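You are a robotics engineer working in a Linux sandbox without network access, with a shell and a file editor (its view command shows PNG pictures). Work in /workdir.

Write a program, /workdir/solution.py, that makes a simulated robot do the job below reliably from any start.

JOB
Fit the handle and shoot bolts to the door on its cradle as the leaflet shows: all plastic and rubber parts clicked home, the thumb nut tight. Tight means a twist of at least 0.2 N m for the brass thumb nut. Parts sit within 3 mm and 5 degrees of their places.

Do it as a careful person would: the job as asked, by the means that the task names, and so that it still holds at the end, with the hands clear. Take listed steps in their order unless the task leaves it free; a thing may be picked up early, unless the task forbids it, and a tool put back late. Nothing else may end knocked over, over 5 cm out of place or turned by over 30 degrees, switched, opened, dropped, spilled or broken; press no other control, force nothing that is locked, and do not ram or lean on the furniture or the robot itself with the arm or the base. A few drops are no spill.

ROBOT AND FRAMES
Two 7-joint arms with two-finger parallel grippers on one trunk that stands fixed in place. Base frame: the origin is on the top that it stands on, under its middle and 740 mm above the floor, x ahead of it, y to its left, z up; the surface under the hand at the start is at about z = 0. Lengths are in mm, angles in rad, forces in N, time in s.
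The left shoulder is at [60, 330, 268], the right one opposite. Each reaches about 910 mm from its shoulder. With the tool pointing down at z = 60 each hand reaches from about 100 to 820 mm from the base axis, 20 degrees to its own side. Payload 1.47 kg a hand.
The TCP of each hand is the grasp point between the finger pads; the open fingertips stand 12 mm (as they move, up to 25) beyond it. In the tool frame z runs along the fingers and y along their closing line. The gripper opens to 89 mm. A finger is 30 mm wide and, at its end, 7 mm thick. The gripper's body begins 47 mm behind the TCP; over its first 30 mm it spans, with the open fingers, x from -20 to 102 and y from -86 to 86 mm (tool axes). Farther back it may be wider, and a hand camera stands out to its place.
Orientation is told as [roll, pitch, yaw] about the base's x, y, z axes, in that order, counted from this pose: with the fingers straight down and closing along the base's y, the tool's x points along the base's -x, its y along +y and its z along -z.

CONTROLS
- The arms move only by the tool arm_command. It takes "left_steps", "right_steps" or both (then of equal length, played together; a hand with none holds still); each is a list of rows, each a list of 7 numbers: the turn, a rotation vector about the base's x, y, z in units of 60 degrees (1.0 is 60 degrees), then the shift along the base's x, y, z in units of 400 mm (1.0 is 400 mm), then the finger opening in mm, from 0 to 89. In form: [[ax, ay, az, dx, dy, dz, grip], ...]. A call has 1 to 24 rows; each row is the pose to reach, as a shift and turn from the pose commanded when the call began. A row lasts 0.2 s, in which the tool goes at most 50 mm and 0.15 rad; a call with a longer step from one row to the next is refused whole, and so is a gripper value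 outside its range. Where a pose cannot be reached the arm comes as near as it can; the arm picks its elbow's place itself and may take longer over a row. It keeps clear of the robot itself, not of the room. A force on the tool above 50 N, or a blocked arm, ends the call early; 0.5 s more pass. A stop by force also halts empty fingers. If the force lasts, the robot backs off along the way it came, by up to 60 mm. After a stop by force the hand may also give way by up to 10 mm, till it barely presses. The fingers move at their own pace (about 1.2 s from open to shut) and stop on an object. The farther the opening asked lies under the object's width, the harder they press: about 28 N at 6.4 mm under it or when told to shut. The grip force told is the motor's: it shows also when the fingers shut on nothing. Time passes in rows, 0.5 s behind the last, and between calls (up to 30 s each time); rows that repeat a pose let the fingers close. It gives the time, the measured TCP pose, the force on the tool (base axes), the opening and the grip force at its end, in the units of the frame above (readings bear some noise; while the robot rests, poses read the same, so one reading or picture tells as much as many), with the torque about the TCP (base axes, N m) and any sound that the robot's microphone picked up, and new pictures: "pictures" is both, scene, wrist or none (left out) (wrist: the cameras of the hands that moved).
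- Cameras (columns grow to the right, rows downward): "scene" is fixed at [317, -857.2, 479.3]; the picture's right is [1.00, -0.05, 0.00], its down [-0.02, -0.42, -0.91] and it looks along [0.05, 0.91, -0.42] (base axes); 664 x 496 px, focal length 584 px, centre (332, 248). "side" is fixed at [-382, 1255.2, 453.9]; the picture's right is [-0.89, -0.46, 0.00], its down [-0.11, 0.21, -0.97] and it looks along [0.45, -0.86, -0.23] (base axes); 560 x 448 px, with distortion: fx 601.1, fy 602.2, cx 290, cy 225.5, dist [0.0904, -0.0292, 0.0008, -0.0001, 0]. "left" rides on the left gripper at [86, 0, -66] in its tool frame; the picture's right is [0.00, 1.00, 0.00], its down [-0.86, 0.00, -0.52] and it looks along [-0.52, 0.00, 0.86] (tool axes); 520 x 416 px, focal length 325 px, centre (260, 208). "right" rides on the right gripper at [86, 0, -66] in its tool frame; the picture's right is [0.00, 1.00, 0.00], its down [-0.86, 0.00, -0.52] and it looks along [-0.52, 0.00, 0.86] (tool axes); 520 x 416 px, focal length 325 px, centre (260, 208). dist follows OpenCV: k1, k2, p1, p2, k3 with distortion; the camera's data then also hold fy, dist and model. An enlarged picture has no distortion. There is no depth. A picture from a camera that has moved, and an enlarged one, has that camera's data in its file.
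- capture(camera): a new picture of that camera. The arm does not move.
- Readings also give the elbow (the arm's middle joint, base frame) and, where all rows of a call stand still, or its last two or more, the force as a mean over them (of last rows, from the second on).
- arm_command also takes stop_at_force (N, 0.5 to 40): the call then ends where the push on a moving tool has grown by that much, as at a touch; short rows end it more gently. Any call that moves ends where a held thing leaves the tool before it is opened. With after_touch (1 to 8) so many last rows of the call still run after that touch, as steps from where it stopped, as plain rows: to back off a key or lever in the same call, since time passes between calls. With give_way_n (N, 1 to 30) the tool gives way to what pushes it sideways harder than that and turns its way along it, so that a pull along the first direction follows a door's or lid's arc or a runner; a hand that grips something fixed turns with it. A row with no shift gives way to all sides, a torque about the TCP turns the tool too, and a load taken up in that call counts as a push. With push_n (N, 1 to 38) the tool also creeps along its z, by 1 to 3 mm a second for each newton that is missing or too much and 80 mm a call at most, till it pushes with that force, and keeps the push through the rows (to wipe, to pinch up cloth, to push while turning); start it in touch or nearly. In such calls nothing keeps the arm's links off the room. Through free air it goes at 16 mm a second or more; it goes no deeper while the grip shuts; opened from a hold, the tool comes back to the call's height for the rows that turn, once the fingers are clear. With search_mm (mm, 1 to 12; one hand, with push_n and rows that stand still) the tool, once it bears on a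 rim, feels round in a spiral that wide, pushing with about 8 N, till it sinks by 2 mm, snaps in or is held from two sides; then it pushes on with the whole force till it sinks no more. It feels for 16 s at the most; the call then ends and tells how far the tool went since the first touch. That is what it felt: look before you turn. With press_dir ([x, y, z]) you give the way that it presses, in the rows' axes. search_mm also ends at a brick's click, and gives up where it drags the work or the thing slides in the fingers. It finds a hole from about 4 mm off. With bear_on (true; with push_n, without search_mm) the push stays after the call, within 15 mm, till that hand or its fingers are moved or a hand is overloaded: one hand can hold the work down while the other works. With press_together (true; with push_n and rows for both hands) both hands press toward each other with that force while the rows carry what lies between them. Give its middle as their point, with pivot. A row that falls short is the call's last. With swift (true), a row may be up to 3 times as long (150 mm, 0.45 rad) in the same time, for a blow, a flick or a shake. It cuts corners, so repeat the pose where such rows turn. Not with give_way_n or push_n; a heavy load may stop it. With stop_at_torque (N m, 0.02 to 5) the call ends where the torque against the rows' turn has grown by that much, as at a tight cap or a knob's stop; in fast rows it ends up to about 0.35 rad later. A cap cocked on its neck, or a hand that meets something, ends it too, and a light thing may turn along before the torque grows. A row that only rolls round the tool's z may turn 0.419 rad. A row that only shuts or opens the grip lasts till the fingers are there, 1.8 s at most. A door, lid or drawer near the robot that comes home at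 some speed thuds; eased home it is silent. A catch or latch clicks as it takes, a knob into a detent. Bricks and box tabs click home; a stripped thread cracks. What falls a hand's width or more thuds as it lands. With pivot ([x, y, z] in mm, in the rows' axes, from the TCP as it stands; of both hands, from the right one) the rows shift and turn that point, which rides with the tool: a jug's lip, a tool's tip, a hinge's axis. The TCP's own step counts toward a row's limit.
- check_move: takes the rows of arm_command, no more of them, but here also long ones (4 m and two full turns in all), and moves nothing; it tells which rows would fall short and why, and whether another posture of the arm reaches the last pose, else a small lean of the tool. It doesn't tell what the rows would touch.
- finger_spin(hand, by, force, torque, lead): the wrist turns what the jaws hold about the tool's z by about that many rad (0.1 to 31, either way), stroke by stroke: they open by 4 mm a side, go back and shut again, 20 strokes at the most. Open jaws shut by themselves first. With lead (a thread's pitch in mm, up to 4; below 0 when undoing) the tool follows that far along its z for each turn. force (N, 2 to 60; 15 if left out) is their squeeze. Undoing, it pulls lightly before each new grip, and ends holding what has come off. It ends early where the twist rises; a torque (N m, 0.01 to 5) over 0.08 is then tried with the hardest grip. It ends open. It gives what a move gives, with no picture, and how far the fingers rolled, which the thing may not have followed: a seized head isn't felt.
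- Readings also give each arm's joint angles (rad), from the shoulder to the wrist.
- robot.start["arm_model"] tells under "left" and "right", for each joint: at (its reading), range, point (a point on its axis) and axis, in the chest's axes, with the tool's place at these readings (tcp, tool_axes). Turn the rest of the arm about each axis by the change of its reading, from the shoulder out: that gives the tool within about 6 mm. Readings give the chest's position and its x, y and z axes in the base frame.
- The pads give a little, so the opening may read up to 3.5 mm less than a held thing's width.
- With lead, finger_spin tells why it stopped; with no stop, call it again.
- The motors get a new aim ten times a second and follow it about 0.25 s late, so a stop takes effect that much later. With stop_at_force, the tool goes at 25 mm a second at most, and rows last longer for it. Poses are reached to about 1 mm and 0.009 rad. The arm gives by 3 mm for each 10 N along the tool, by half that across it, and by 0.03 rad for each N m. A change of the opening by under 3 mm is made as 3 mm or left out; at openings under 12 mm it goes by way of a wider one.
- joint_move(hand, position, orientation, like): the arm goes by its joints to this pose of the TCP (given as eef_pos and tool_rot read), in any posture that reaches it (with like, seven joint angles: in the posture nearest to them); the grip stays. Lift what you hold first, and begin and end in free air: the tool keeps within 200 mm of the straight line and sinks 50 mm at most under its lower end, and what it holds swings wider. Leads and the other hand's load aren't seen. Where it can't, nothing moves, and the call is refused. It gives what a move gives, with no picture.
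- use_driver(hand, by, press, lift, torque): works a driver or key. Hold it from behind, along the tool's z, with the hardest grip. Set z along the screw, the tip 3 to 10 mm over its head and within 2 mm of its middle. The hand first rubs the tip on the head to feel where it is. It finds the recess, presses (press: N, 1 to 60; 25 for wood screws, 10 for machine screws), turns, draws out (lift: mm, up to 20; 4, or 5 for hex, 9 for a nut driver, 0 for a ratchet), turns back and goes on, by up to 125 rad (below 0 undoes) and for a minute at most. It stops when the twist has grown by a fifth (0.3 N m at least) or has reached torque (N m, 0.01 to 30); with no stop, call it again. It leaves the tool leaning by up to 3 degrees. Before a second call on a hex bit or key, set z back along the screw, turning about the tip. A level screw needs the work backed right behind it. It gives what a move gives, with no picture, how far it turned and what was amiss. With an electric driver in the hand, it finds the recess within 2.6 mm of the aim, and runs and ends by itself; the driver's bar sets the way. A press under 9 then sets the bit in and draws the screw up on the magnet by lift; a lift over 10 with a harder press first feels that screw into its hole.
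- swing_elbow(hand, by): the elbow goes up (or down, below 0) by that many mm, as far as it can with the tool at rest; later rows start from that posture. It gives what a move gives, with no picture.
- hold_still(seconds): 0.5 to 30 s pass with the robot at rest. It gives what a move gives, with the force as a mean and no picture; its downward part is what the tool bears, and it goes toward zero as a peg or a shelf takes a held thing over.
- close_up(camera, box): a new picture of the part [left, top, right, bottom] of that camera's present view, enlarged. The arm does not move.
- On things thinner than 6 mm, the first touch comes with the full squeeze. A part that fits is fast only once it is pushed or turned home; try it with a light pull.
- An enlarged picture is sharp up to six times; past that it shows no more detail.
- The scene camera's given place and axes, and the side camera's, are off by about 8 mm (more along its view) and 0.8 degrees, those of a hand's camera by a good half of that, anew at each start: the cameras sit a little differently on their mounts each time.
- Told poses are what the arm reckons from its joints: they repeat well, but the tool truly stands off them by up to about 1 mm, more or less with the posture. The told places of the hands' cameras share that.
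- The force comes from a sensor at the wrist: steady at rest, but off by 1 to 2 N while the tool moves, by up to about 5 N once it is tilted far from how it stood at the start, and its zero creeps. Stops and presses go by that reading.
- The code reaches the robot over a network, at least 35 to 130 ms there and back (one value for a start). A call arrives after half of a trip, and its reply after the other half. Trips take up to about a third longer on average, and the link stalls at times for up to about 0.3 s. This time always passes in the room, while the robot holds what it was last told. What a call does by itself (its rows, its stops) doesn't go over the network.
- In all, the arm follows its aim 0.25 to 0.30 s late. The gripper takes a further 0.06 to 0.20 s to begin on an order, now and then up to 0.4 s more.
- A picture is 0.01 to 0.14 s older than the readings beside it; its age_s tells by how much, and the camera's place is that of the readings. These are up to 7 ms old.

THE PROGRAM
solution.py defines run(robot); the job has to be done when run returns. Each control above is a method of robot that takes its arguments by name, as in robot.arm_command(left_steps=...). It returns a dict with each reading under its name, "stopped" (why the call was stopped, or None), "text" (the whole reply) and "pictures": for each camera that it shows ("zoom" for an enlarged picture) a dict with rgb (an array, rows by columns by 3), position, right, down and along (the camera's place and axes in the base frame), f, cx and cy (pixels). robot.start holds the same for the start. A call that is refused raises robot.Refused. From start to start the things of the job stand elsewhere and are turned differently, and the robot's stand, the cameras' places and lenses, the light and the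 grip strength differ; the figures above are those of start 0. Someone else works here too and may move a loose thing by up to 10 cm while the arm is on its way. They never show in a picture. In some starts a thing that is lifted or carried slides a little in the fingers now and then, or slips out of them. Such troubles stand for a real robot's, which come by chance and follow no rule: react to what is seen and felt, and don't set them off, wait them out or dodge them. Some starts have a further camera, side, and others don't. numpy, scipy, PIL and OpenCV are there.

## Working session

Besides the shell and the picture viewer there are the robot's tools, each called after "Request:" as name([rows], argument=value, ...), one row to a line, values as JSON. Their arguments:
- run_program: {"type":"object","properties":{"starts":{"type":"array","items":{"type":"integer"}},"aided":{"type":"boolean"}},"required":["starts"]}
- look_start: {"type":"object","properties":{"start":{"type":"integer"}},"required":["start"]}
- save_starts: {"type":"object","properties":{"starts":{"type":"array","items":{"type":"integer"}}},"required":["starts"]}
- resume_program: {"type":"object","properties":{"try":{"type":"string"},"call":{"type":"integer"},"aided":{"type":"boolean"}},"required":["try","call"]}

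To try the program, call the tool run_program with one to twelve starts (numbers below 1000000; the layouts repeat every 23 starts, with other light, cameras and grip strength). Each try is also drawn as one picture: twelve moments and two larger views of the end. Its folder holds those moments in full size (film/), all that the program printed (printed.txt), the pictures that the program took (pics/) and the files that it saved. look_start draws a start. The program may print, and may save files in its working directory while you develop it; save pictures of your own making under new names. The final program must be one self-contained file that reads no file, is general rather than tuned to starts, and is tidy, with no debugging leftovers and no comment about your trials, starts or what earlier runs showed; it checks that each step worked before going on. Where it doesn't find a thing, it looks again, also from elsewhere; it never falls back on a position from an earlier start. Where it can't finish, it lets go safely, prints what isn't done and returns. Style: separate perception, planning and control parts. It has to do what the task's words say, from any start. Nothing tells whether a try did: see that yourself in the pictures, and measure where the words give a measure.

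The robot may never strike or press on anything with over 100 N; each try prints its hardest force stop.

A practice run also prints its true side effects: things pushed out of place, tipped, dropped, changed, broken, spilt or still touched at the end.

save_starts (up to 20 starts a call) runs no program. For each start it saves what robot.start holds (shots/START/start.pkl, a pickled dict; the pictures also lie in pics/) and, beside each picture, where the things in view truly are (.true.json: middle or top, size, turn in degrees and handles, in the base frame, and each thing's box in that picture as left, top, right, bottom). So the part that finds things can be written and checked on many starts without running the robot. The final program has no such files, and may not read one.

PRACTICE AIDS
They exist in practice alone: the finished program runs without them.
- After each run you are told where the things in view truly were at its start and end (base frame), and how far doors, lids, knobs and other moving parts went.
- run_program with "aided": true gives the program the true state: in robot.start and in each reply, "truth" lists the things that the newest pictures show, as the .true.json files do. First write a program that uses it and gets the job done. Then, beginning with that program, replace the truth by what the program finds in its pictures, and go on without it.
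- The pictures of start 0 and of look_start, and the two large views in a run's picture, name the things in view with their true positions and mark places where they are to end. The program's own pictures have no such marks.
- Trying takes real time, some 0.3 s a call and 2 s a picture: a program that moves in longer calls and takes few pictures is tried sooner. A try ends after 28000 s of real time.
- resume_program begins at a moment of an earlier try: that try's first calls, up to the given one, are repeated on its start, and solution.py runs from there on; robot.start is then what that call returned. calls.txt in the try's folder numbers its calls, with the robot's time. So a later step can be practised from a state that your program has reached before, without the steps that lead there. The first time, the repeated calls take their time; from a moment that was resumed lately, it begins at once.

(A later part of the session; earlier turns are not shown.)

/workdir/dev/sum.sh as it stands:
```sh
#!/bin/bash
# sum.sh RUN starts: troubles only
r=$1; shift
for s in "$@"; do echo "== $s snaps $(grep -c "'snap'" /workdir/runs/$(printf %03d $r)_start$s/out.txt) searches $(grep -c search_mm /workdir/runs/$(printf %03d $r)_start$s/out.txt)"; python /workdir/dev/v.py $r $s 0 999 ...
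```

Request:
run_program(starts=[9,11,14,18,19,23])

```text
start 9: the program ran to its end; ended at 1469 s after 721 calls; force stops 0; side effects: none; picture: runs/031_start9/film.png
truly, at the start (base frame, mm): door handle middle [448.0, 216.0, 43.0], turned -102.0 degrees; loft door panel middle [451.0, -93.0, 13.0], turned -87.0 degrees; bolt crank middle [109.0, 185.0, 8.0], turned 111.0 degrees; shoot bolt middle [298.0, 219.0, 19.0], turned -7.0 degrees; shoot bolt middle [293.0, 173.0, 19.0], turned -7.0 degrees; spindle washer middle [358.0, -329.0, 23.0], turned -93.0 degrees; spindle bush middle [201.0, -545.0, 7.0], turned -77.0 degrees; push-on clip middle [130.0, -116.0, 6.0], turned 93.0 degrees; door buffer middle [317.0, -525.0, 8.0], turned 67.0 degrees; push-on clip middle [267.0, -390.0, 20.0], turned 84.0 degrees; door buffer middle [383.0, -570.0, 8.0], turned 65.0 degrees; bolt guide middle [542.0, -478.0, 7.0], turned -100.0 degrees; bolt guide middle [597.0, -307.0, 7.0], turned 46.0 degrees; bolt guide middle [151.0, -235.0, 7.0], turned -43.0 degrees; bolt guide middle [510.0, -345.0, 7.0], turned -138.0 degrees; brass thumb nut middle [476.0, -478.0, 7.0], turned -2.0 degrees
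truly, at the end (base frame, mm): door handle middle [260.0, -107.0, 55.0], turned -90.0 degrees; loft door panel middle [279.0, -75.0, 65.0], turned -90.0 degrees; bolt crank middle [260.0, -75.0, 74.0], turned 90.0 degrees; shoot bolt middle [239.0, 20.0, 72.0], turned 91.0 degrees; shoot bolt middle [281.0, -169.0, 72.0], turned -90.0 degrees; spindle washer middle [261.0, -75.0, 84.0], turned -77.0 degrees; spindle bush middle [260.0, -75.0, 60.0], turned -4.0 degrees; push-on clip middle [240.0, -75.0, 80.0], turned 67.0 degrees; door buffer middle [317.0, -525.0, 8.0], turned 67.0 degrees; push-on clip middle [280.0, -75.0, 80.0], turned -20.0 degrees; door buffer middle [383.0, -570.0, 8.0], turned 65.0 degrees; bolt guide middle [240.0, 65.0, 73.0], turned 90.0 degrees; bolt guide middle [280.0, -145.0, 73.0], turned 90.0 degrees; bolt guide middle [281.0, -215.0, 73.0], turned 90.0 degrees; bolt guide middle [240.0, -5.0, 73.0], turned 90.0 degrees; brass thumb nut middle [455.0, -26.0, 7.0], turned 98.0 degrees

END calls 721 sim 1468.7 real 1525 cpu 517

start 11: the program ran to its end; ended at 10 s after 7 calls; force stops 0; side effects: none; picture: runs/031_start11/film.png
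truly, at the start (base frame, mm): door handle middle [568.0, 248.0, 43.0], turned 175.0 degrees; loft door panel middle [456.0, -44.0, 13.0], turned -88.0 degrees; bolt crank middle [236.0, 305.0, 8.0], turned 117.0 degrees; shoot bolt middle [185.0, 228.0, 19.0], turned 0.0 degrees; shoot bolt middle [185.0, 182.0, 19.0], turned 0.0 degrees; spindle washer middle [397.0, -326.0, 23.0], turned -92.0 degrees; spindle bush middle [492.0, -382.0, 7.0], turned -30.0 degrees; push-on clip middle [330.0, -70.0, 18.0], turned -24.0 degrees; door buffer middle [404.0, -497.0, 8.0], turned 149.0 degrees; push-on clip middle [205.0, -200.0, 18.0], turned -118.0 degrees; door buffer middle [312.0, -557.0, 8.0], turned 6.0 degrees; bolt guide middle [366.0, -548.0, 7.0], turned 86.0 degrees; bolt guide middle [174.0, -153.0, 7.0], turned 159.0 degrees; bolt guide middle [96.0, -459.0, 7.0], turned -48.0 degrees; bolt guide middle [507.0, -323.0, 7.0], turned 107.0 degrees; brass thumb nut middle [196.0, -535.0, 7.0], turned 160.0 degrees
truly, at the end (base frame, mm): door handle middle [568.0, 248.0, 43.0], turned 175.0 degrees; loft door panel middle [456.0, -44.0, 13.0], turned -88.0 degrees; bolt crank middle [236.0, 305.0, 8.0], turned 117.0 degrees; shoot bolt middle [185.0, 228.0, 19.0], turned 0.0 degrees; shoot bolt middle [185.0, 182.0, 19.0], turned 0.0 degrees; spindle washer middle [397.0, -326.0, 23.0], turned -92.0 degrees; spindle bush middle [492.0, -382.0, 7.0], turned -30.0 degrees; push-on clip middle [330.0, -70.0, 18.0], turned -24.0 degrees; door buffer middle [404.0, -497.0, 8.0], turned 149.0 degrees; push-on clip middle [205.0, -200.0, 18.0], turned -118.0 degrees; door buffer middle [312.0, -557.0, 8.0], turned 6.0 degrees; bolt guide middle [366.0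, -548.0, 7.0], turned 86.0 degrees; bolt guide middle [174.0, -153.0, 7.0], turned 159.0 degrees; bolt guide middle [96.0, -459.0, 7.0], turned -48.0 degrees; bolt guide middle [507.0, -323.0, 7.0], turned 107.0 degrees; brass thumb nut middle [196.0, -535.0, 7.0], turned 160.0 degrees

END calls 7 sim 10.2 real 6 cpu 1

start 14: the program ran to its end; ended at 1368 s after 754 calls; force stops 0; side effects: none; picture: runs/031_start14/film.png
truly, at the start (base frame, mm): door handle middle [552.0, 318.0, 43.0], turned 47.0 degrees; loft door panel middle [452.0, 65.0, 13.0], turned -88.0 degrees; bolt crank middle [253.0, 402.0, 8.0], turned -78.0 degrees; shoot bolt middle [335.0, 334.0, 19.0], turned 3.0 degrees; shoot bolt middle [337.0, 288.0, 19.0], turned 3.0 degrees; spindle washer middle [400.0, -217.0, 23.0], turned -90.0 degrees; spindle bush middle [300.0, -409.0, 7.0], turned 174.0 degrees; push-on clip middle [204.0, -323.0, 20.0], turned -125.0 degrees; door buffer middle [503.0, -421.0, 8.0], turned 30.0 degrees; push-on clip middle [467.0, -252.0, 6.0], turned -145.0 degrees; door buffer middle [59.0, -57.0, 8.0], turned -3.0 degrees; bolt guide middle [120.0, -58.0, 7.0], turned 177.0 degrees; bolt guide middle [128.0, -117.0, 7.0], turned 63.0 degrees; bolt guide middle [207.0, -422.0, 7.0], turned -66.0 degrees; bolt guide middle [567.0, -325.0, 7.0], turned -72.0 degrees; brass thumb nut middle [321.0, -290.0, 21.0], turned 114.0 degrees
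truly, at the end (base frame, mm): door handle middle [260.0, -7.0, 55.0], turned -91.0 degrees; loft door panel middle [279.0, 25.0, 65.0], turned -90.0 degrees; bolt crank middle [260.0, 25.0, 74.0], turned -91.0 degrees; shoot bolt middle [281.0, -69.0, 72.0], turned -90.0 degrees; shoot bolt middle [241.0, 120.0, 72.0], turned 90.0 degrees; spindle washer middle [260.0, 25.0, 83.0], turned -1.0 degrees; spindle bush middle [260.0, 25.0, 60.0], turned 176.0 degrees; push-on clip middle [280.0, 25.0, 80.0], turned -112.0 degrees; door buffer middle [321.0, 175.0, 69.0], turned -167.0 degrees; push-on clip middle [240.0, 25.0, 80.0], turned -113.0 degrees; door buffer middle [322.0, -125.0, 69.0], turned -64.0 degrees; bolt guide middle [280.0, -45.0, 73.0], turned -90.0 degrees; bolt guide middle [240.0, 165.0, 73.0], turned -90.0 degrees; bolt guide middle [240.0, 95.0, 73.0], turned -90.0 degrees; bolt guide middle [281.0, -115.0, 73.0], turned 89.0 degrees; brass thumb nut middle [260.0, 25.0, 91.0], turned 110.0 degrees

END calls 754 sim 1367.8 real 1423 cpu 155

start 18: the program ran to its end; ended at 1220 s after 722 calls; force stops 0; side effects: none; picture: runs/031_start18/film.png
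truly, at the start (base frame, mm): door handle middle [483.0, -39.0, 43.0], turned 163.0 degrees; loft door panel middle [454.0, -375.0, 13.0], turned -90.0 degrees; bolt crank middle [462.0, -121.0, 8.0], turned 72.0 degrees; shoot bolt middle [306.0, -68.0, 19.0], turned -14.0 degrees; shoot bolt middle [295.0, -112.0, 19.0], turned -14.0 degrees; spindle washer middle [426.0, -655.0, 23.0], turned -89.0 degrees; spindle bush middle [63.0, -760.0, 7.0], turned -81.0 degrees; push-on clip middle [243.0, -789.0, 20.0], turned 59.0 degrees; door buffer middle [556.0, -718.0, 8.0], turned -86.0 degrees; push-on clip middle [107.0, -585.0, 6.0], turned 126.0 degrees; door buffer middle [245.0, -870.0, 8.0], turned 31.0 degrees; bolt guide middle [158.0, -545.0, 7.0], turned -112.0 degrees; bolt guide middle [456.0, -593.0, 7.0], turned -1.0 degrees; bolt guide middle [125.0, -460.0, 7.0], turned 41.0 degrees; bolt guide middle [47.0, -663.0, 7.0], turned 15.0 degrees; brass thumb nut middle [237.0, -476.0, 19.0], turned 89.0 degrees
truly, at the end (base frame, mm): door handle middle [260.0, -407.0, 55.0], turned -90.0 degrees; loft door panel middle [279.0, -375.0, 65.0], turned -90.0 degrees; bolt crank middle [260.0, -375.0, 74.0], turned 90.0 degrees; shoot bolt middle [240.0, -281.0, 72.0], turned 90.0 degrees; shoot bolt middle [280.0, -470.0, 72.0], turned -90.0 degrees; spindle washer middle [260.0, -375.0, 83.0], turned -1.0 degrees; spindle bush middle [260.0, -375.0, 59.0], turned -111.0 degrees; push-on clip middle [240.0, -375.0, 80.0], turned 148.0 degrees; door buffer middle [322.0, -525.0, 69.0], turned -129.0 degrees; push-on clip middle [280.0, -375.0, 80.0], turned 141.0 degrees; door buffer middle [321.0, -225.0, 69.0], turned -178.0 degrees; bolt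 guide middle [280.0, -445.0, 73.0], turned -89.0 degrees; bolt guide middle [240.0, -235.0, 73.0], turned -90.0 degrees; bolt guide middle [240.0, -305.0, 73.0], turned -89.0 degrees; bolt guide middle [281.0, -515.0, 73.0], turned -90.0 degrees; brass thumb nut middle [260.0, -375.0, 91.0], turned 99.0 degrees

END calls 722 sim 1220.2 real 1248 cpu 138

start 19: the program ran to its end; ended at 1236 s after 675 calls; force stops 0; side effects: none; picture: runs/031_start19/film.png
truly, at the start (base frame, mm): door handle middle [568.0, 458.0, 43.0], turned -180.0 degrees; loft door panel middle [439.0, 151.0, 13.0], turned -88.0 degrees; bolt crank middle [206.0, 462.0, 8.0], turned 8.0 degrees; shoot bolt middle [398.0, 447.0, 19.0], turned -7.0 degrees; shoot bolt middle [393.0, 401.0, 19.0], turned -7.0 degrees; spindle washer middle [453.0, -151.0, 23.0], turned -89.0 degrees; spindle bush middle [416.0, -95.0, 7.0], turned -88.0 degrees; push-on clip middle [302.0, 13.0, 18.0], turned -8.0 degrees; door buffer middle [150.0, -117.0, 8.0], turned 161.0 degrees; push-on clip middle [419.0, -331.0, 6.0], turned -83.0 degrees; door buffer middle [495.0, -69.0, 8.0], turned 89.0 degrees; bolt guide middle [164.0, 126.0, 7.0], turned 158.0 degrees; bolt guide middle [531.0, -255.0, 7.0], turned 160.0 degrees; bolt guide middle [90.0, 87.0, 7.0], turned 31.0 degrees; bolt guide middle [46.0, -92.0, 7.0], turned 162.0 degrees; brass thumb nut middle [309.0, -325.0, 7.0], turned 170.0 degrees
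truly, at the end (base frame, mm): door handle middle [260.0, 94.0, 55.0], turned -90.0 degrees; loft door panel middle [279.0, 125.0, 65.0], turned -90.0 degrees; bolt crank middle [260.0, 125.0, 74.0], turned -90.0 degrees; shoot bolt middle [240.0, 220.0, 72.0], turned 90.0 degrees; shoot bolt middle [281.0, 31.0, 72.0], turned -90.0 degrees; spindle washer middle [260.0, 126.0, 83.0], turned -89.0 degrees; spindle bush middle [260.0, 125.0, 59.0], turned -117.0 degrees; push-on clip middle [240.0, 126.0, 80.0], turned -80.0 degrees; door buffer middle [321.0, 275.0, 69.0], turned -139.0 degrees; push-on clip middle [280.0, 125.0, 80.0], turned 36.0 degrees; door buffer middle [322.0, -25.0, 69.0], turned 85.0 degrees; bolt guide middle [281.0, -15.0, 73.0], turned 90.0 degrees; bolt guide middle [240.0, 265.0, 73.0], turned -90.0 degrees; bolt guide middle [240.0, 195.0, 73.0], turned 90.0 degrees; bolt guide middle [280.0, 55.0, 73.0], turned -90.0 degrees; brass thumb nut middle [260.0, 125.0, 91.0], turned -147.0 degrees

END calls 675 sim 1235.5 real 1218 cpu 147

start 23: the program ran to its end; ended at 1141 s after 624 calls; force stops 0; side effects: none; picture: runs/031_start23/film.png
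truly, at the start (base frame, mm): door handle middle [325.0, 511.0, 43.0], turned 21.0 degrees; loft door panel middle [448.0, 110.0, 13.0], turned -90.0 degrees; bolt crank middle [226.0, 416.0, 8.0], turned -103.0 degrees; shoot bolt middle [394.0, 435.0, 19.0], turned 0.0 degrees; shoot bolt middle [394.0, 389.0, 19.0], turned 0.0 degrees; spindle washer middle [394.0, -122.0, 23.0], turned -90.0 degrees; spindle bush middle [458.0, -162.0, 7.0], turned 166.0 degrees; push-on clip middle [297.0, -106.0, 20.0], turned 164.0 degrees; door buffer middle [116.0, 16.0, 8.0], turned 140.0 degrees; push-on clip middle [294.0, -357.0, 6.0], turned -27.0 degrees; door buffer middle [616.0, -235.0, 8.0], turned 57.0 degrees; bolt guide middle [224.0, -319.0, 7.0], turned -156.0 degrees; bolt guide middle [81.0, -98.0, 7.0], turned -98.0 degrees; bolt guide middle [424.0, -320.0, 7.0], turned -133.0 degrees; bolt guide middle [382.0, -269.0, 7.0], turned -118.0 degrees; brass thumb nut middle [457.0, -234.0, 7.0], turned 94.0 degrees
truly, at the end (base frame, mm): door handle middle [260.0, 93.0, 55.0], turned -90.0 degrees; loft door panel middle [279.0, 125.0, 65.0], turned -90.0 degrees; bolt crank middle [260.0, 125.0, 74.0], turned 89.0 degrees; shoot bolt middle [280.0, 31.0, 72.0], turned -90.0 degrees; shoot bolt middle [240.0, 220.0, 72.0], turned 90.0 degrees; spindle washer middle [260.0, 125.0, 83.0], turned -92.0 degrees; spindle bush middle [260.0, 125.0, 60.0], turned 134.0 degrees; push-on clip middle [280.0, 125.0, 80.0], turned -107.0 degrees; door buffer middle [321.0, -25.0, 69.0], turned -168.0 degrees; push-on clip middle [240.0, 126.0, 80.0], turned 5.0 degrees; door buffer middle [321.0, 275.0, 69.0], turned -150.0 degrees; bolt guide middle [280.0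, 55.0, 73.0], turned 90.0 degrees; bolt guide middle [240.0, 195.0, 73.0], turned 90.0 degrees; bolt guide middle [280.0, -15.0, 73.0], turned -91.0 degrees; bolt guide middle [240.0, 265.0, 73.0], turned 91.0 degrees; brass thumb nut middle [260.0, 125.0, 91.0], turned 92.0 degrees

END calls 624 sim 1140.5 real 1168 cpu 124
```

```bash
cd /workdir && cut -c1-330 runs/031_start11/out.txt; dev/sum.sh 31 9 14 18 19 23
```

```text
#1 t1.2 arm_c  l 461.0,35.2,306.8 -0.002,-0.001,0.0 F0.2,-0.2,0.4 g88.8/0  
#2 t3.8 joint  l 531.6,505.5,318.2 0.004,-0.002,1.835 F0.0,0.0,0.1 g88.8/0  
#3 t5.8 joint  l 169.6,824.0,329.9 0.0,0.004,-2.618 F-0.2,-0.7,0.0 g88.8/0  
#4 t7.5 joint  r 166.9,-825.5,329.9 0.003,0.0,-0.794 F-0.3,0.4,-0.1 g88.8/0  
#5 t8.3 arm_c  r 173.2,-824.4,329.8 0.0,-0.002,-0.78 F-0.1,0.0,-0.1 g88.8/0  
#6 t9.2 arm_c  r 167.0,-825.6,329.9 0.0,-0.002,-0.789 F-0.1,0.0,-0.1 g88.8/0  
the right hand did not get there: None
#7 t10.2 joint  r 169.7,-824.6,329.7 0.0,-0.002,-0.789 F-0.1,-0.1,-0.1 g88.8/0  
NOT DONE: look at the bench; put the handle into its nest; lay the door on the cradle; click the bush home; put the crank on the spindle; put the shoot bolts on their pins; click the clips home; click the bolt guides home; put the washer on; tighten the thumb nut; click the buffers home
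== 9 snaps 7 searches 2
580 == make_room guide@[149.2 -231.9 7.0 y-133.4 t90.3] (B[279.3 -144.3 70.2 y-0.0 t0.0] B[279.2 -214.3 70.2 y-0.0 t0.0])
586 == make_room guide@[149.3 -232.0 7.6 y-133.2 t89.9] (B[279.3 -144.3 70.2 y-0.0 t0.0] B[279.2 -214.3 70.2 y-0.0 t0.0])
586   < shove (right [151.4 -265.6 26.1 y-0.0 t139.9] [0.0, 20.0, 0.0]) 2.3s
685 there is no free way for the left hand
685 == make_room guide@[147.5 -212.1 7.0 y-133.3 t91.6] (B[279.2 -214.3 70.2 y-0.0 t0.0])
685   < shove (right [151.6 -237.9 31.8 y-165.0 t138.3] [-10.4, 38.6, 0.0]) 2.2s
818 the right arm was stopped: stopped (right hand): the held thing left the tool; the commanded pose is now the measured one
823   < inspect False 1.5s
826 == make_room thumb nut@[498.5 -318.0 12.6 y180.0 t179.8] (B[258.8 -73.0 85.0 y-0.0 t0.0])
840 == make_room thumb nut@[499.2 -318.0 14.2 y180.0 t179.4] (B[258.8 -73.0 85.0 y-0.0 t0.0])
840   < shove (right [524.3 -332.6 28.4 y-120.0 t180.0] [-17.3, 10.0, 0.0]) 6.6s
869 == make_room thumb nut@[486.5 -310.6 14.1 y-180.0 t179.3] (B[258.8 -73.0 85.0 y-0.0 t0.0])
869   < shove (right [494.1 -338.6 28.3 y15.0 t180.0] [-5.2, 19.3, 0.0]) 6.7s
898 == make_room thumb nut@[483.3 -296.4 14.0 y180.0 t179.8] (B[258.8 -73.0 85.0 y-0.0 t0.0])
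898   < shove (right [497.7 -321.4 28.3 y-150.0 t180.0] [-10.0, 17.3, 0.0]) 6.8s
932 == make_room thumb nut@[475.6 -283.3 13.7 y-180.0 t179.6] (B[258.8 -73.0 85.0 y-0.0 t0.0])
932   < shove (right [490.1 -308.3 28.0 y30.0 t180.0] [-10.0, 17.3, 0.0]) 6.8s
959 == make_room thumb nut@[468.3 -270.9 13.8 y180.0 t178.9] (B[258.8 -73.0 85.0 y-0.0 t0.0])
959   < shove (right [468.4 -299.6 27.9 y-0.0 t180.0] [0.0, 20.0, 0.0]) 6.3s
989 == make_room thumb nut@[468.4 -256.0 14.6 y-180.0 t179.7] (B[258.8 -73.0 85.0 y-0.0 t0.0])
989   < shove (right [468.4 -284.9 28.9 y-0.0 t180.0] [0.0, 20.0, 0.0]) 6.4s
1016 == make_room thumb nut@[468.2 -241.7 13.8 y-180.0 t178.9] (B[258.8 -73.0 85.0 y-0.0 t0.0])
1016   < shove (right [460.8 -269.6 27.9 y-15.0 t180.0] [5.2, 19.3, 0.0]) 6.1s
1043 == make_room thumb nut@[472.4 -227.7 14.8 y-180.0 t179.3] (B[258.8 -73.0 85.0 y-0.0 t0.0])
1043   < shove (right [493.0 -248.3 29.0 y-135.0 t180.0] [-14.1, 14.1, 0.0]) 5.8s
1069 == make_room thumb nut@[462.1 -217.2 13.7 y-180.0 t179.5] (B[258.8 -73.0 85.0 y-0.0 t0.0])
1069   < shove (right [469.7 -245.1 27.9 y15.0 t180.0] [-5.2, 19.3, 0.0]) 6.1s
1096 == make_room thumb nut@[458.4 -202.0 14.7 y180.0 t179.0] (B[258.8 -73.0 85.0 y-0.0 t0.0])
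1096   < shove (right [444.0 -227.0 28.8 y150.0 t180.0] [10.0, 17.3, 0.0]) 5.7s
1122 == make_room thumb nut@[465.9 -188.9 14.2 y180.0 t179.6] (B[258.8 -73.0 85.0 y-0.0 t0.0])
1122   < shove (right [486.4 -209.4 28.5 y-135.0 t180.0] [-14.1, 14.1, 0.0]) 6.0s
1151 == make_room thumb nut@[455.3 -178.4 14.0 y180.0 t179.4] (B[258.8 -73.0 85.0 y-0.0 t0.0])
1151   < shove (right [462.8 -206.2 28.2 y15.0 t180.0] [-5.2, 19.3, 0.0]) 6.2s
1178 == make_room thumb nut@[451.9 -163.8 14.1 y180.0 t178.7] (B[258.8 -73.0 85.0 y-0.0 t0.0])
1178   < shove (right [437.6 -188.8 28.2 y150.0 t180.0] [10.0, 17.3, 0.0]) 6.0s
1209 == make_room thumb nut@[459.5 -150.9 14.5 y180.0 t179.7] (B[258.8 -73.0 85.0 y-0.0 t0.0])
1209   < shove (right [480.0 -171.3 28.8 y45.0 t180.0] [-14.1, 14.1, 0.0]) 6.6s
1236 == make_room thumb nut@[449.3 -140.7 14.2 y-180.0 t179.4] (B[258.8 -73.0 85.0 y-0.0 t0.0])
1236   < shove (right [449.3 -169.4 28.4 y180.0 t180.0] [0.0, 20.0, 0.0]) 6.5s
1264 == make_room thumb nut@[449.4 -126.5 14.3 y-121.5 t179.0] (B[258.8 -73.0 85.0 y-0.0 t0.0])
1264   < shove (right [442.1 -154.4 28.4 y165.0 t180.0] [5.2, 19.3, 0.0]) 6.8s
1294 == make_room thumb nut@[453.2 -112.1 14.4 y-166.2 t179.4] (B[258.8 -73.0 85.0 y-0.0 t0.0])
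1294   < shove (right [445.7 -140.0 28.6 y165.0 t180.0] [5.2, 19.3, 0.0]) 6.5s
1324 == make_room thumb nut@[456.9 -97.6 14.3 y-166.3 t179.6] (B[258.8 -73.0 85.0 y-0.0 t0.0])
1324   < shove (right [464.4 -125.4 28.6 y15.0 t180.0] [-5.2, 19.3, 0.0]) 6.8s
1353 == make_room thumb nut@[452.6 -83.1 14.2 y-180.0 t179.3] (B[258.8 -73.0 85.0 y-0.0 t0.0])
1353   < shove (right [452.6 -111.9 28.4 y180.0 t180.0] [0.0, 20.0, 0.0]) 6.8s
1387 == make_room thumb nut@[452.9 -67.8 14.2 y180.0 t179.6] (B[258.8 -73.0 85.0 y-0.0 t0.0])
1387   < shove (right [445.4 -95.7 28.5 y165.0 t180.0] [5.2, 19.3, 0.0]) 6.8s
1415 == make_room thumb nut@[456.5 -53.9 13.7 y-151.3 t179.5] (B[258.8 -73.0 85.0 y-0.0 t0.0])
1415   < shove (right [464.0 -81.7 28.0 y15.0 t180.0] [-5.2, 19.3, 0.0]) 6.7s
1439 == make_room thumb nut@[452.6 -39.4 14.4 y180.0 t179.0] (B[258.8 -73.0 85.0 y-0.0 t0.0])
1439   < shove (right [445.1 -67.4 28.6 y165.0 t180.0] [5.2, 19.3, 0.0]) 5.9s
1462 fitting a thumb nut failed again and again
1469 NOT DONE: tighten the thumb nut; click the buffers home
== 14 snaps 9 searches 4
294 the fingers don't hold the shoot bolt as they should
924   < lower False 0.0s
936 == make_room thumb nut@[322.5 -291.0 26.7 y180.0 t179.9] (B[261.4 23.9 85.0 y0.1 t0.0])
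1145 the thumb nut resists 0.30 N m, 0.4 mm above its seat
1148 == make_room buffer@[65.1 -57.4 7.8 y86.2 t90.1] (B[321.5 -125.5 64.0 y0.1 t0.0] B[321.3 174.5 64.0 y0.1 t0.0])
1297   < inspect False 2.1s
1308   < inspect False 2.7s
== 18 snaps 9 searches 2
152   < inspect False 2.4s
158   < inspect False 1.9s
166   < inspect False 2.1s
325   < inspect False 2.4s
      2 336   < inspect False 2.0s
363   < inspect False 2.1s
#384 t565.7 arm_c {'push_n': 25, 'give_way_n': 2} r 231.0,-373.7,110.4 0.0,-0.12,2.88 F-5.1,0.1,26.1 g0.0/22  {'heard': 'snap, pop'}
1065 the thumb nut resists 0.35 N m, 3.9 mm above its seat
1065   < tighten False 0.7s
1091 the thumb nut resists 0.29 N m, 1.4 mm above its seat
== 19 snaps 9 searches 0
898 == make_room thumb nut@[308.8 -324.4 12.6 y-180.0 t179.8] (B[260.7 126.0 85.0 y0.0 t0.0])
1107 the thumb nut resists 0.29 N m, -0.9 mm above its seat
== 23 snaps 9 searches 4
259 the fingers did not shut on the crank as they should
265   < inspect False 2.9s
996 the thumb nut resists 0.29 N m, 2.2 mm above its seat
```

```bash
cd /workdir && python dev/v.py 31 9 790 870 1 | cut -c1-200; python dev/v.py 31 18 555 590 2 | cut -c1-200; sed -n '/    def route/,/    def journey/p' src/45_planner.py
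```

```text
  > pose_in_hand Fit([257.7 -72.5 121.5 y-89.9 t0.1] s0.78 n129) f454 share (0.90) misfit 0.3
  > fit Fit([257.8 -74.8 66.0 y179.6 t0.2] s0.54 n224) f455 share (0.84) misfit 1.6
  > fit Fit([259.6 -74.9 66.0 y-179.8 t0.1] s0.77 n238) f456 share (0.91) misfit 1.0
  > fit Fit([259.6 -74.9 66.0 y-179.8 t0.1] s0.77 n238) f457 share (0.91) misfit 1.8
  > fit Fit([257.8 -74.8 66.0 y179.5 t0.2] s0.54 n225) f458 share (0.85) misfit 2.4
  > fit Fit([259.6 -74.8 66.0 y-180.0 t0.1] s0.77 n239) f459 share (0.92) misfit 2.0
  > fit Fit([259.6 -74.8 66.0 y-179.9 t0.1] s0.77 n239) f460 share (0.91) misfit 2.5
  > fit Fit([255.9 -70.7 66.0 y179.8 t0.1] s0.15 n214) f461 share (0.06) misfit 0.5
  > fit Fit([259.5 -70.2 66.0 y179.9 t0.1] s0.25 n243) f462 share (0.11) misfit 0.9
  > fit Fit([259.6 -70.4 66.0 y179.9 t0.1] s0.25 n224) f463 share (0.13) misfit 1.7
  seat shift [ 0.79 -1.79  0.  ]
#494 t798.8 arm_c {saf: 3} r 259.9,-74.9,120.3 0.002,0.0,-3.141 F-0.2,0.4,0.5 g21.6/28 STOP 3 (right hand): F
#495 t800.2 arm_c {'push_n': 6, 'give_way_n': 1.5} r 260.0,-74.9,111.1 0.002,0.0,-3.141 F0.0,0.7,0.0 g21.6/28
#497 t802.4 arm_c {saf: 3} r 260.2,-74.7,105.0 0.002,0.002,-3.141 F0.0,0.4,0.6 g21.6/28 STOP 2 (right hand): F
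  > fit Fit([260.1 -74.5 82.0 y-90.0 t0.1] s0.85 n155) f464 share (0.91) misfit 0.6
  > fit Fit([257.1 -74.6 66.0 y179.8 t0.1] s0.42 n153) f465 share (0.55) misfit 1.1
  > fit Fit([259.8 -74.6 66.0 y-179.8 t0.1] s0.79 n177) f466 share (0.72) misfit 1.4
  > fit Fit([259.9 -74.7 66.0 y-179.8 t0.1] s0.79 n177) f467 share (0.71) misfit 1.7
  > fit Fit([257.2 -74.6 66.0 y179.9 t0.1] s0.43 n153) f468 share (0.55) misfit 1.8
  > fit Fit([259.8 -74.6 66.0 y-179.8 t0.1] s0.79 n177) f469 share (0.72) misfit 2.0
  > fit Fit([259.9 -74.6 66.0 y-179.8 t0.1] s0.79 n177) f470 share (0.72) misfit 2.2
  > fit Fit([256.2 -71.1 66.0 y-179.8 t0.2] s0.19 n155) f471 share (0.16) misfit 0.7
  > fit Fit([258.2 -71.4 66.0 y179.8 t0.2] s0.21 n151) f472 share (0.26) misfit 1.0
  > fit Fit([261.4 -71.4 65.9 y180.0 t0.2] s0.19 n163) f473 share (0.13) misfit 0.8
  seat shift [ 0.98 -1.61  0.  ]
804 done: put the washer on
804 == fit_parts thumb nut (B[258.8 -73.0 85.0 y-0.0 t0.0]) 
804 == inspect thumb nut@[474.9 -477.5 0.0 y0.0 t0.1]
  > pose_from_one Fit([476.3 -476.9 -0.0 y-0.0 t0.0] s0.72 n174) f474 share (1.00) misfit 1.6
  < journey (0.36 Grip(r [476.3 -476.9 27.6 y-135.0 t180.0] w25/41 room2.0 hold[0.0, -0.0, 2.0]) Grip(r [258.8 -73.0 119.1 y-30.0 t180.0] w25/34 room7.9 hold[-0.0, 0.0, 2.0] -> [258.8 -73.0 91.5 y-120
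  > fit Fit([477.0 -476.8 -0.0 y135.0 t0.1] s0.78 n175) f475 share (0.82) misfit 0.8
#509 t817.2 joint  r 448.8,-252.2,107.5 -0.005,0.012,1.565 F-0.4,2.1,0.4 g0.0/20 stopped (right hand): the held thing left the tool
817 == recover right
818 the right arm was stopped: stopped (right hand): the held thing left the tool; the commanded pose is now the measured one
818 == inspect thumb nut@[448.9 -252.3 1.7 y179.7 t0.7]
  > pose_from_one Fit([440.1 -268.7 12.2 y44.6 t90.0] s0.02 n143) f476 share (0.00) misfit 28.2
  > pose_from_two Fit([438.3 -262.8 -3.2 y44.6 t66.0] s0.02 n290) f477 f478 share (0.00 0.00) misfit 28.2
  scan 0.1s: ?thumb nut 0.23 [204,-264,24] t90; ?bush 0.24 [342,94,73] t90; ?bush 0.21 [333,-88,25] t90; ?bush 0.19 [331,-56,25] t90; buffer 0.85 [316,-525,8] t90; ?buffer 0.18 [531,-234,13] t135; buf
823   < inspect False 1.5s
823 == inspect thumb nut@[498.2 -318.7 12.6 y180.0 t179.9]
  > pose_from_one Fit([498.5 -318.0 12.6 y180.0 t179.8] s0.69 n175) f479 share (1.00) misfit 0.8
  < journey (inf None None) 10.1s
826 == make_room thumb nut@[498.5 -318.0 12.6 y180.0 t179.8] (B[258.8 -73.0 85.0 y-0.0 t0.0])
826 == inspect thumb nut@[498.5 -318.0 12.6 y180.0 t179.8]
  > pose_from_one Fit([498.9 -318.0 12.6 y180.0 t179.8] s0.74 n171) f480 share (1.00) misfit 0.4
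  > pose_from_two Fit([499.2 -318.0 14.2 y180.0 t179.4] s0.70 n351) f481 f482 share (1.00 0.81) misfit 1.8
  < journey (inf None None) 9.9s
840 == make_room thumb nut@[499.2 -318.0 14.2 y180.0 t179.4] (B[258.8 -73.0 85.0 y-0.0 t0.0])
840 == shove thumb nut@[499.2 -318.0 14.2 y180.0 t179.4]
840   < shove (right [524.3 -332.6 28.4 y-120.0 t180.0] [-17.3, 10.0, 0.0]) 6.6s
864 == inspect thumb nut@[479.1 -306.3 14.2 y180.0 t179.4]
  > pose_from_one Fit([486.9 -310.1 12.6 y-180.0 t179.9] s0.74 n156) f483 share (1.00) misfit 8.9
  > pose_from_two Fit([486.5 -310.6 14.1 y-180.0 t179.3] s0.64 n341) f484 f485 share (1.00 0.88) misfit 1.8
  < journey (inf None None) 9.8s
869 == make_room thumb nut@[486.5 -310.6 14.1 y-180.0 t179.3] (B[258.8 -73.0 85.0 y-0.0 t0.0])
869 == shove thumb nut@[486.5 -310.6 14.1 y-180.0 t179.3]
869   < shove (right [494.1 -338.6 28.3 y15.0 t180.0] [-5.2, 19.3, 0.0]) 6.7s
#377 t555.2 arm_c  r 234.8,-374.5,104.7 -0.003,-0.178,-3.141 F-0.1,0.1,-0.9 g22.8/0
#378 t556.2 arm_c  r 234.2,-374.6,158.9 -0.003,-0.176,-3.14 F-0.2,0.3,-0.8 g22.8/0
  > fit Fit([238.0 -374.6 75.8 y-90.1 t0.1] s0.86 n146) f305 share (0.83) misfit 0.7
  > fit Fit([255.5 -378.4 66.0 y179.5 t0.3] s0.17 n180) f306 share (0.14) misfit 0.8
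  > fit Fit([258.2 -378.3 66.0 y179.7 t0.3] s0.29 n152) f307 share (0.11) misfit 0.8
  > fit Fit([260.0 -378.2 66.0 y180.0 t0.3] s0.22 n156) f308 share (0.11) misfit 0.6
  > fit Fit([255.5 -375.1 66.1 y179.5 t0.3] s0.47 n170) f309 share (0.71) misfit 0.5
  > fit Fit([258.3 -375.1 66.1 y179.2 t0.3] s0.83 n145) f310 share (0.94) misfit 0.7
  > fit Fit([258.3 -375.1 66.1 y179.2 t0.2] s0.83 n145) f311 share (0.94) misfit 2.1
  > fit Fit([255.3 -372.1 66.0 y-179.7 t0.3] s0.21 n168) f312 share (0.14) misfit 1.0
  > fit Fit([258.3 -372.1 66.0 y-179.8 t0.3] s0.37 n136) f313 share (0.11) misfit 1.1
  > fit Fit([258.4 -372.1 66.1 y-179.6 t0.2] s0.36 n136) f314 share (0.11) misfit 2.2
  seat shift [0.45 0.47 0.  ]
556 == press clip@[238.0 -374.6 75.8 y-90.1 t0.1] B[238.3 -374.8 73.9 y-0.0 t0.0]
556   < touch (right [230.2 -372.6 111.9 y-15.0 t172.0]) 0.1s
#380 t557.8 joint  r 229.8,-372.4,166.5 0.003,-0.135,2.878 F-0.2,0.2,-0.8 g22.8/0
#381 t559.2 arm_c  r 229.7,-372.2,167.5 0.003,-0.136,2.878 F0.0,0.4,-0.8 g0.0/23
#382 t562.1 arm_c {saf: 5} r 231.0,-372.7,116.7 0.0,-0.143,2.88 F0.5,0.0,-0.5 g0.0/23
#383 t563.9 arm_c {'push_n': 13, 'give_way_n': 2} r 232.6,-373.6,112.3 0.0,-0.131,2.88 F-1.9,-0.6,12.7 g0.0/22
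#384 t565.7 arm_c {'push_n': 25, 'give_way_n': 2} r 231.0,-373.7,110.4 0.0,-0.12,2.88 F-5.1,0.1,26.1 g0.0/22  {'heard': 'snap, pop'}
#385 t567.5 arm_c {'push_n': 37, 'give_way_n': 2} r 229.7,-373.6,109.8 -0.002,-0.084,2.878 F-2.6,-1.3,35.0 g0.0/22  {'heard': 'snap'}
#386 t568.8 arm_c  r 231.1,-373.8,111.2 -0.004,-0.115,2.88 F0.4,0.3,5.4 g0.0/22
#387 t569.9 arm_c  r 229.6,-373.4,164.1 -0.004,-0.121,2.88 F-0.1,-0.1,-0.7 g0.0/23
570 == inspect clip@[105.9 -584.4 11.6 y180.0 t179.8]
#388 t571.8 joint  r 213.6,-487.5,136.8 -0.143,0.073,2.908 F0.6,0.4,-0.6 g0.0/23
#389 t573.4 joint  r 96.3,-582.4,110.6 -0.005,0.251,2.878 F0.3,0.1,-0.4 g0.0/23
  > pose_from_one Fit([105.8 -586.1 0.0 y-0.0 t0.0] s0.89 n96) f315 share (1.00) misfit 18.9
  < journey (3.21 Grip(r [113.5 -588.1 27.7 y-15.0 t180.0] w14/30 room2.0 hold[0.0, 8.0, 2.0]) Grip(r [285.9 -375.3 104.1 y-0.0 t180.0] w14/23 room4.5 hold[0.0, 8.0, 2.0] -> [277.9 -375.3 76.4 y-90.0 
#391 t575.4 joint  r 113.6,-587.7,82.6 0.0,-0.002,2.882 F0.2,0.1,-0.3 g0.0/22
#392 t576.9 arm_c  r 113.5,-588.6,82.7 -0.002,0.0,2.88 F0.2,0.0,-0.5 g29.9/0
  > fit Fit([105.4 -586.1 0.0 y-105.0 t0.0] s0.90 n153) f316 share (0.97) misfit 0.4
#394 t580.0 arm_c {saf: 5} r 113.1,-587.5,27.8 -0.002,0.0,2.88 F0.2,0.1,-0.7 g29.9/0
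#395 t581.5 arm_c  r 113.2,-587.3,27.7 0.0,0.0,2.88 F0.0,0.1,-0.4 g13.9/28
#396 t582.5 arm_c  r 112.9,-588.1,58.2 0.0,0.0,2.88 F0.0,-0.1,-0.4 g13.9/28
#397 t583.5 arm_c  r 112.7,-587.0,123.0 0.0,0.0,2.882 F0.5,0.1,-0.8 g13.9/28
#398 t585.1 joint  r 236.2,-505.2,145.1 0.002,-0.004,3.007 F0.1,-0.3,-0.7 g13.9/28
#399 t586.5 joint  r 286.3,-374.9,163.6 0.001,-0.002,-3.14 F0.2,-0.2,-0.2 g13.9/28
#400 t587.3 arm_c  r 285.7,-375.3,134.8 0.002,0.0,3.142 F-0.1,-0.1,-0.7 g13.9/28
  > pose_in_hand Fit([277.6 -376.2 107.4 y-89.9 t0.1] s0.73 n106) f317 share (0.83) misfit 0.9
  > fit Fit([254.7 -376.6 66.0 y180.0 t0.2] s0.35 n104) f318 share (0.06) misfit 1.3
  > fit Fit([258.7 -376.1 66.0 y-179.4 t0.3] s0.48 n144) f319 share (0.92) misfit 2.1
  > fit Fit([258.8 -376.1 66.0 y-179.4 t0.2] s0.47 n144) f320 share (0.92) misfit 2.4
  > fit Fit([254.5 -375.4 66.0 y-179.5 t0.2] s0.30 n93) f321 share (0.44) misfit 1.1
  > fit Fit([258.7 -375.0 66.0 y179.8 t0.3] s0.74 n154) f322 share (1.00) misfit 0.9
  > fit Fit([258.8 -375.1 66.0 y179.9 t0.3] s0.73 n154) f323 share (1.00) misfit 1.5
  > fit Fit([255.0 -373.0 66.0 y179.6 t0.2] s0.18 n106) f324 share (0.55) misfit 0.6
  > fit Fit([258.7 -374.9 66.0 y179.5 t0.3] s0.73 n155) f325 share (1.00) misfit 2.4
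  > fit Fit([258.9 -372.0 66.0 y179.7 t0.2] s0.38 n174) f326 share (0.39) misfit 1.8
  seat shift [0.8  0.23 0.  ]
#402 t588.6 arm_c  r 286.1,-374.1,124.2 0.002,0.0,-3.142 F0.4,-0.2,-0.4 g13.9/28
#403 t589.8 arm_c {saf: 3} r 287.2,-374.8,114.2 0.002,0.0,-3.142 F0.1,0.0,-0.3 g13.9/28
    def route(self, part, goals, stops=()):
        """The first pick and placement on the cheapest way of a part to one of the goals, by way of any stops.

        Gives its cost too, which is infinite where there is no way.
        """
        kind, holds, here = part.kind, holds_of(part.kind), Berth(part.pose, 0, 0, None)
        styles = np.tile(holds.costs, 2)

        def cheapest(options):
            costs = np.full(len(styles), np.inf)
            np.minimum.at(costs, options.keys, options.costs)
            return costs

        pick = self.options(kind, holds, here, False)
        if not len(pick.keys):
            return np.inf, None, None
        berths = [*goals, *stops]
        places = [self.options(kind, holds, berth, True) for berth in berths]
        arrivals = np.array([cheapest(place) for place in places])
        departures = [cheapest(self.options(kind, holds, stop, False)) + styles + self.REGRIP for stop in stops]
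        onward = np.r_[np.zeros(len(goals)), np.full(len(stops), np.inf)]
        for _ in range(3):
            remainder = (arrivals + onward[:, None]).min(axis=0)
            onward[len(goals):] = [(departure + remainder).min() for departure in departures]
        totals = arrivals + onward[:, None] + cheapest(pick) + styles
        best = (np.inf, None, None, None)
        for index, key in zip(*np.unravel_index(np.argsort(totals, axis=None)[:200], totals.shape)):
            if totals[index, key] >= best[0]:
                break
            place, hand = places[index], self.hands[key // len(holds.poses)]
            first, second = np.flatnonzero(pick.keys == key), np.flatnonzero(place.keys == key)
            travel = (np.abs(pick.joints[first] - hand.joints).max(axis=1)[:, None]
                      + np.abs(pick.joints[first, None] - place.joints[second]).max(axis=2))
            costs = pick.costs[first, None] + place.costs[second] + 0.15 * travel + onward[index] + styles[key]
            a, b = np.unravel_index(costs.argmin(), costs.shape)
            best = min(best, (costs[a, b], index, first[a], second[b]), key=lambda choice: choice[0])
        cost, index, first, second = best
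        if index is None:
            return np.inf, None, None
        return (cost, self._grip(holds, pick, first, here, (7, 11, 16)),
                self._grip(holds, places[index], second, berths[index], (5, 9)))

    def journey(self, part, seats=()):
```

```bash
cd /workdir && cat dev/show.py | head -20; python dev/show.py 31 9 474 480 481 482 484 485
```

```text
"""show.py RUN START n n n ...: sheet of overlay frames -> /tmp/a.png"""
from PIL import Image
import glob,sys
run,start=int(sys.argv[1]),sys.argv[2]
ims=[Image.open(glob.glob('/workdir/runs/%03d_start%s/f%03d_*'%(run,start,int(k)))[0]).resize((416,333)) for k in sys.argv[3:]]
c=min(len(ims),3 if len(ims)!=4 else 2); r=-(-len(ims)//c)
s=Image.new('RGB',(416*c,333*r))
for k,i in enumerate(ims): s.paste(i,((k%c)*416,(k//c)*333))
s.save('/tmp/a.png')
```

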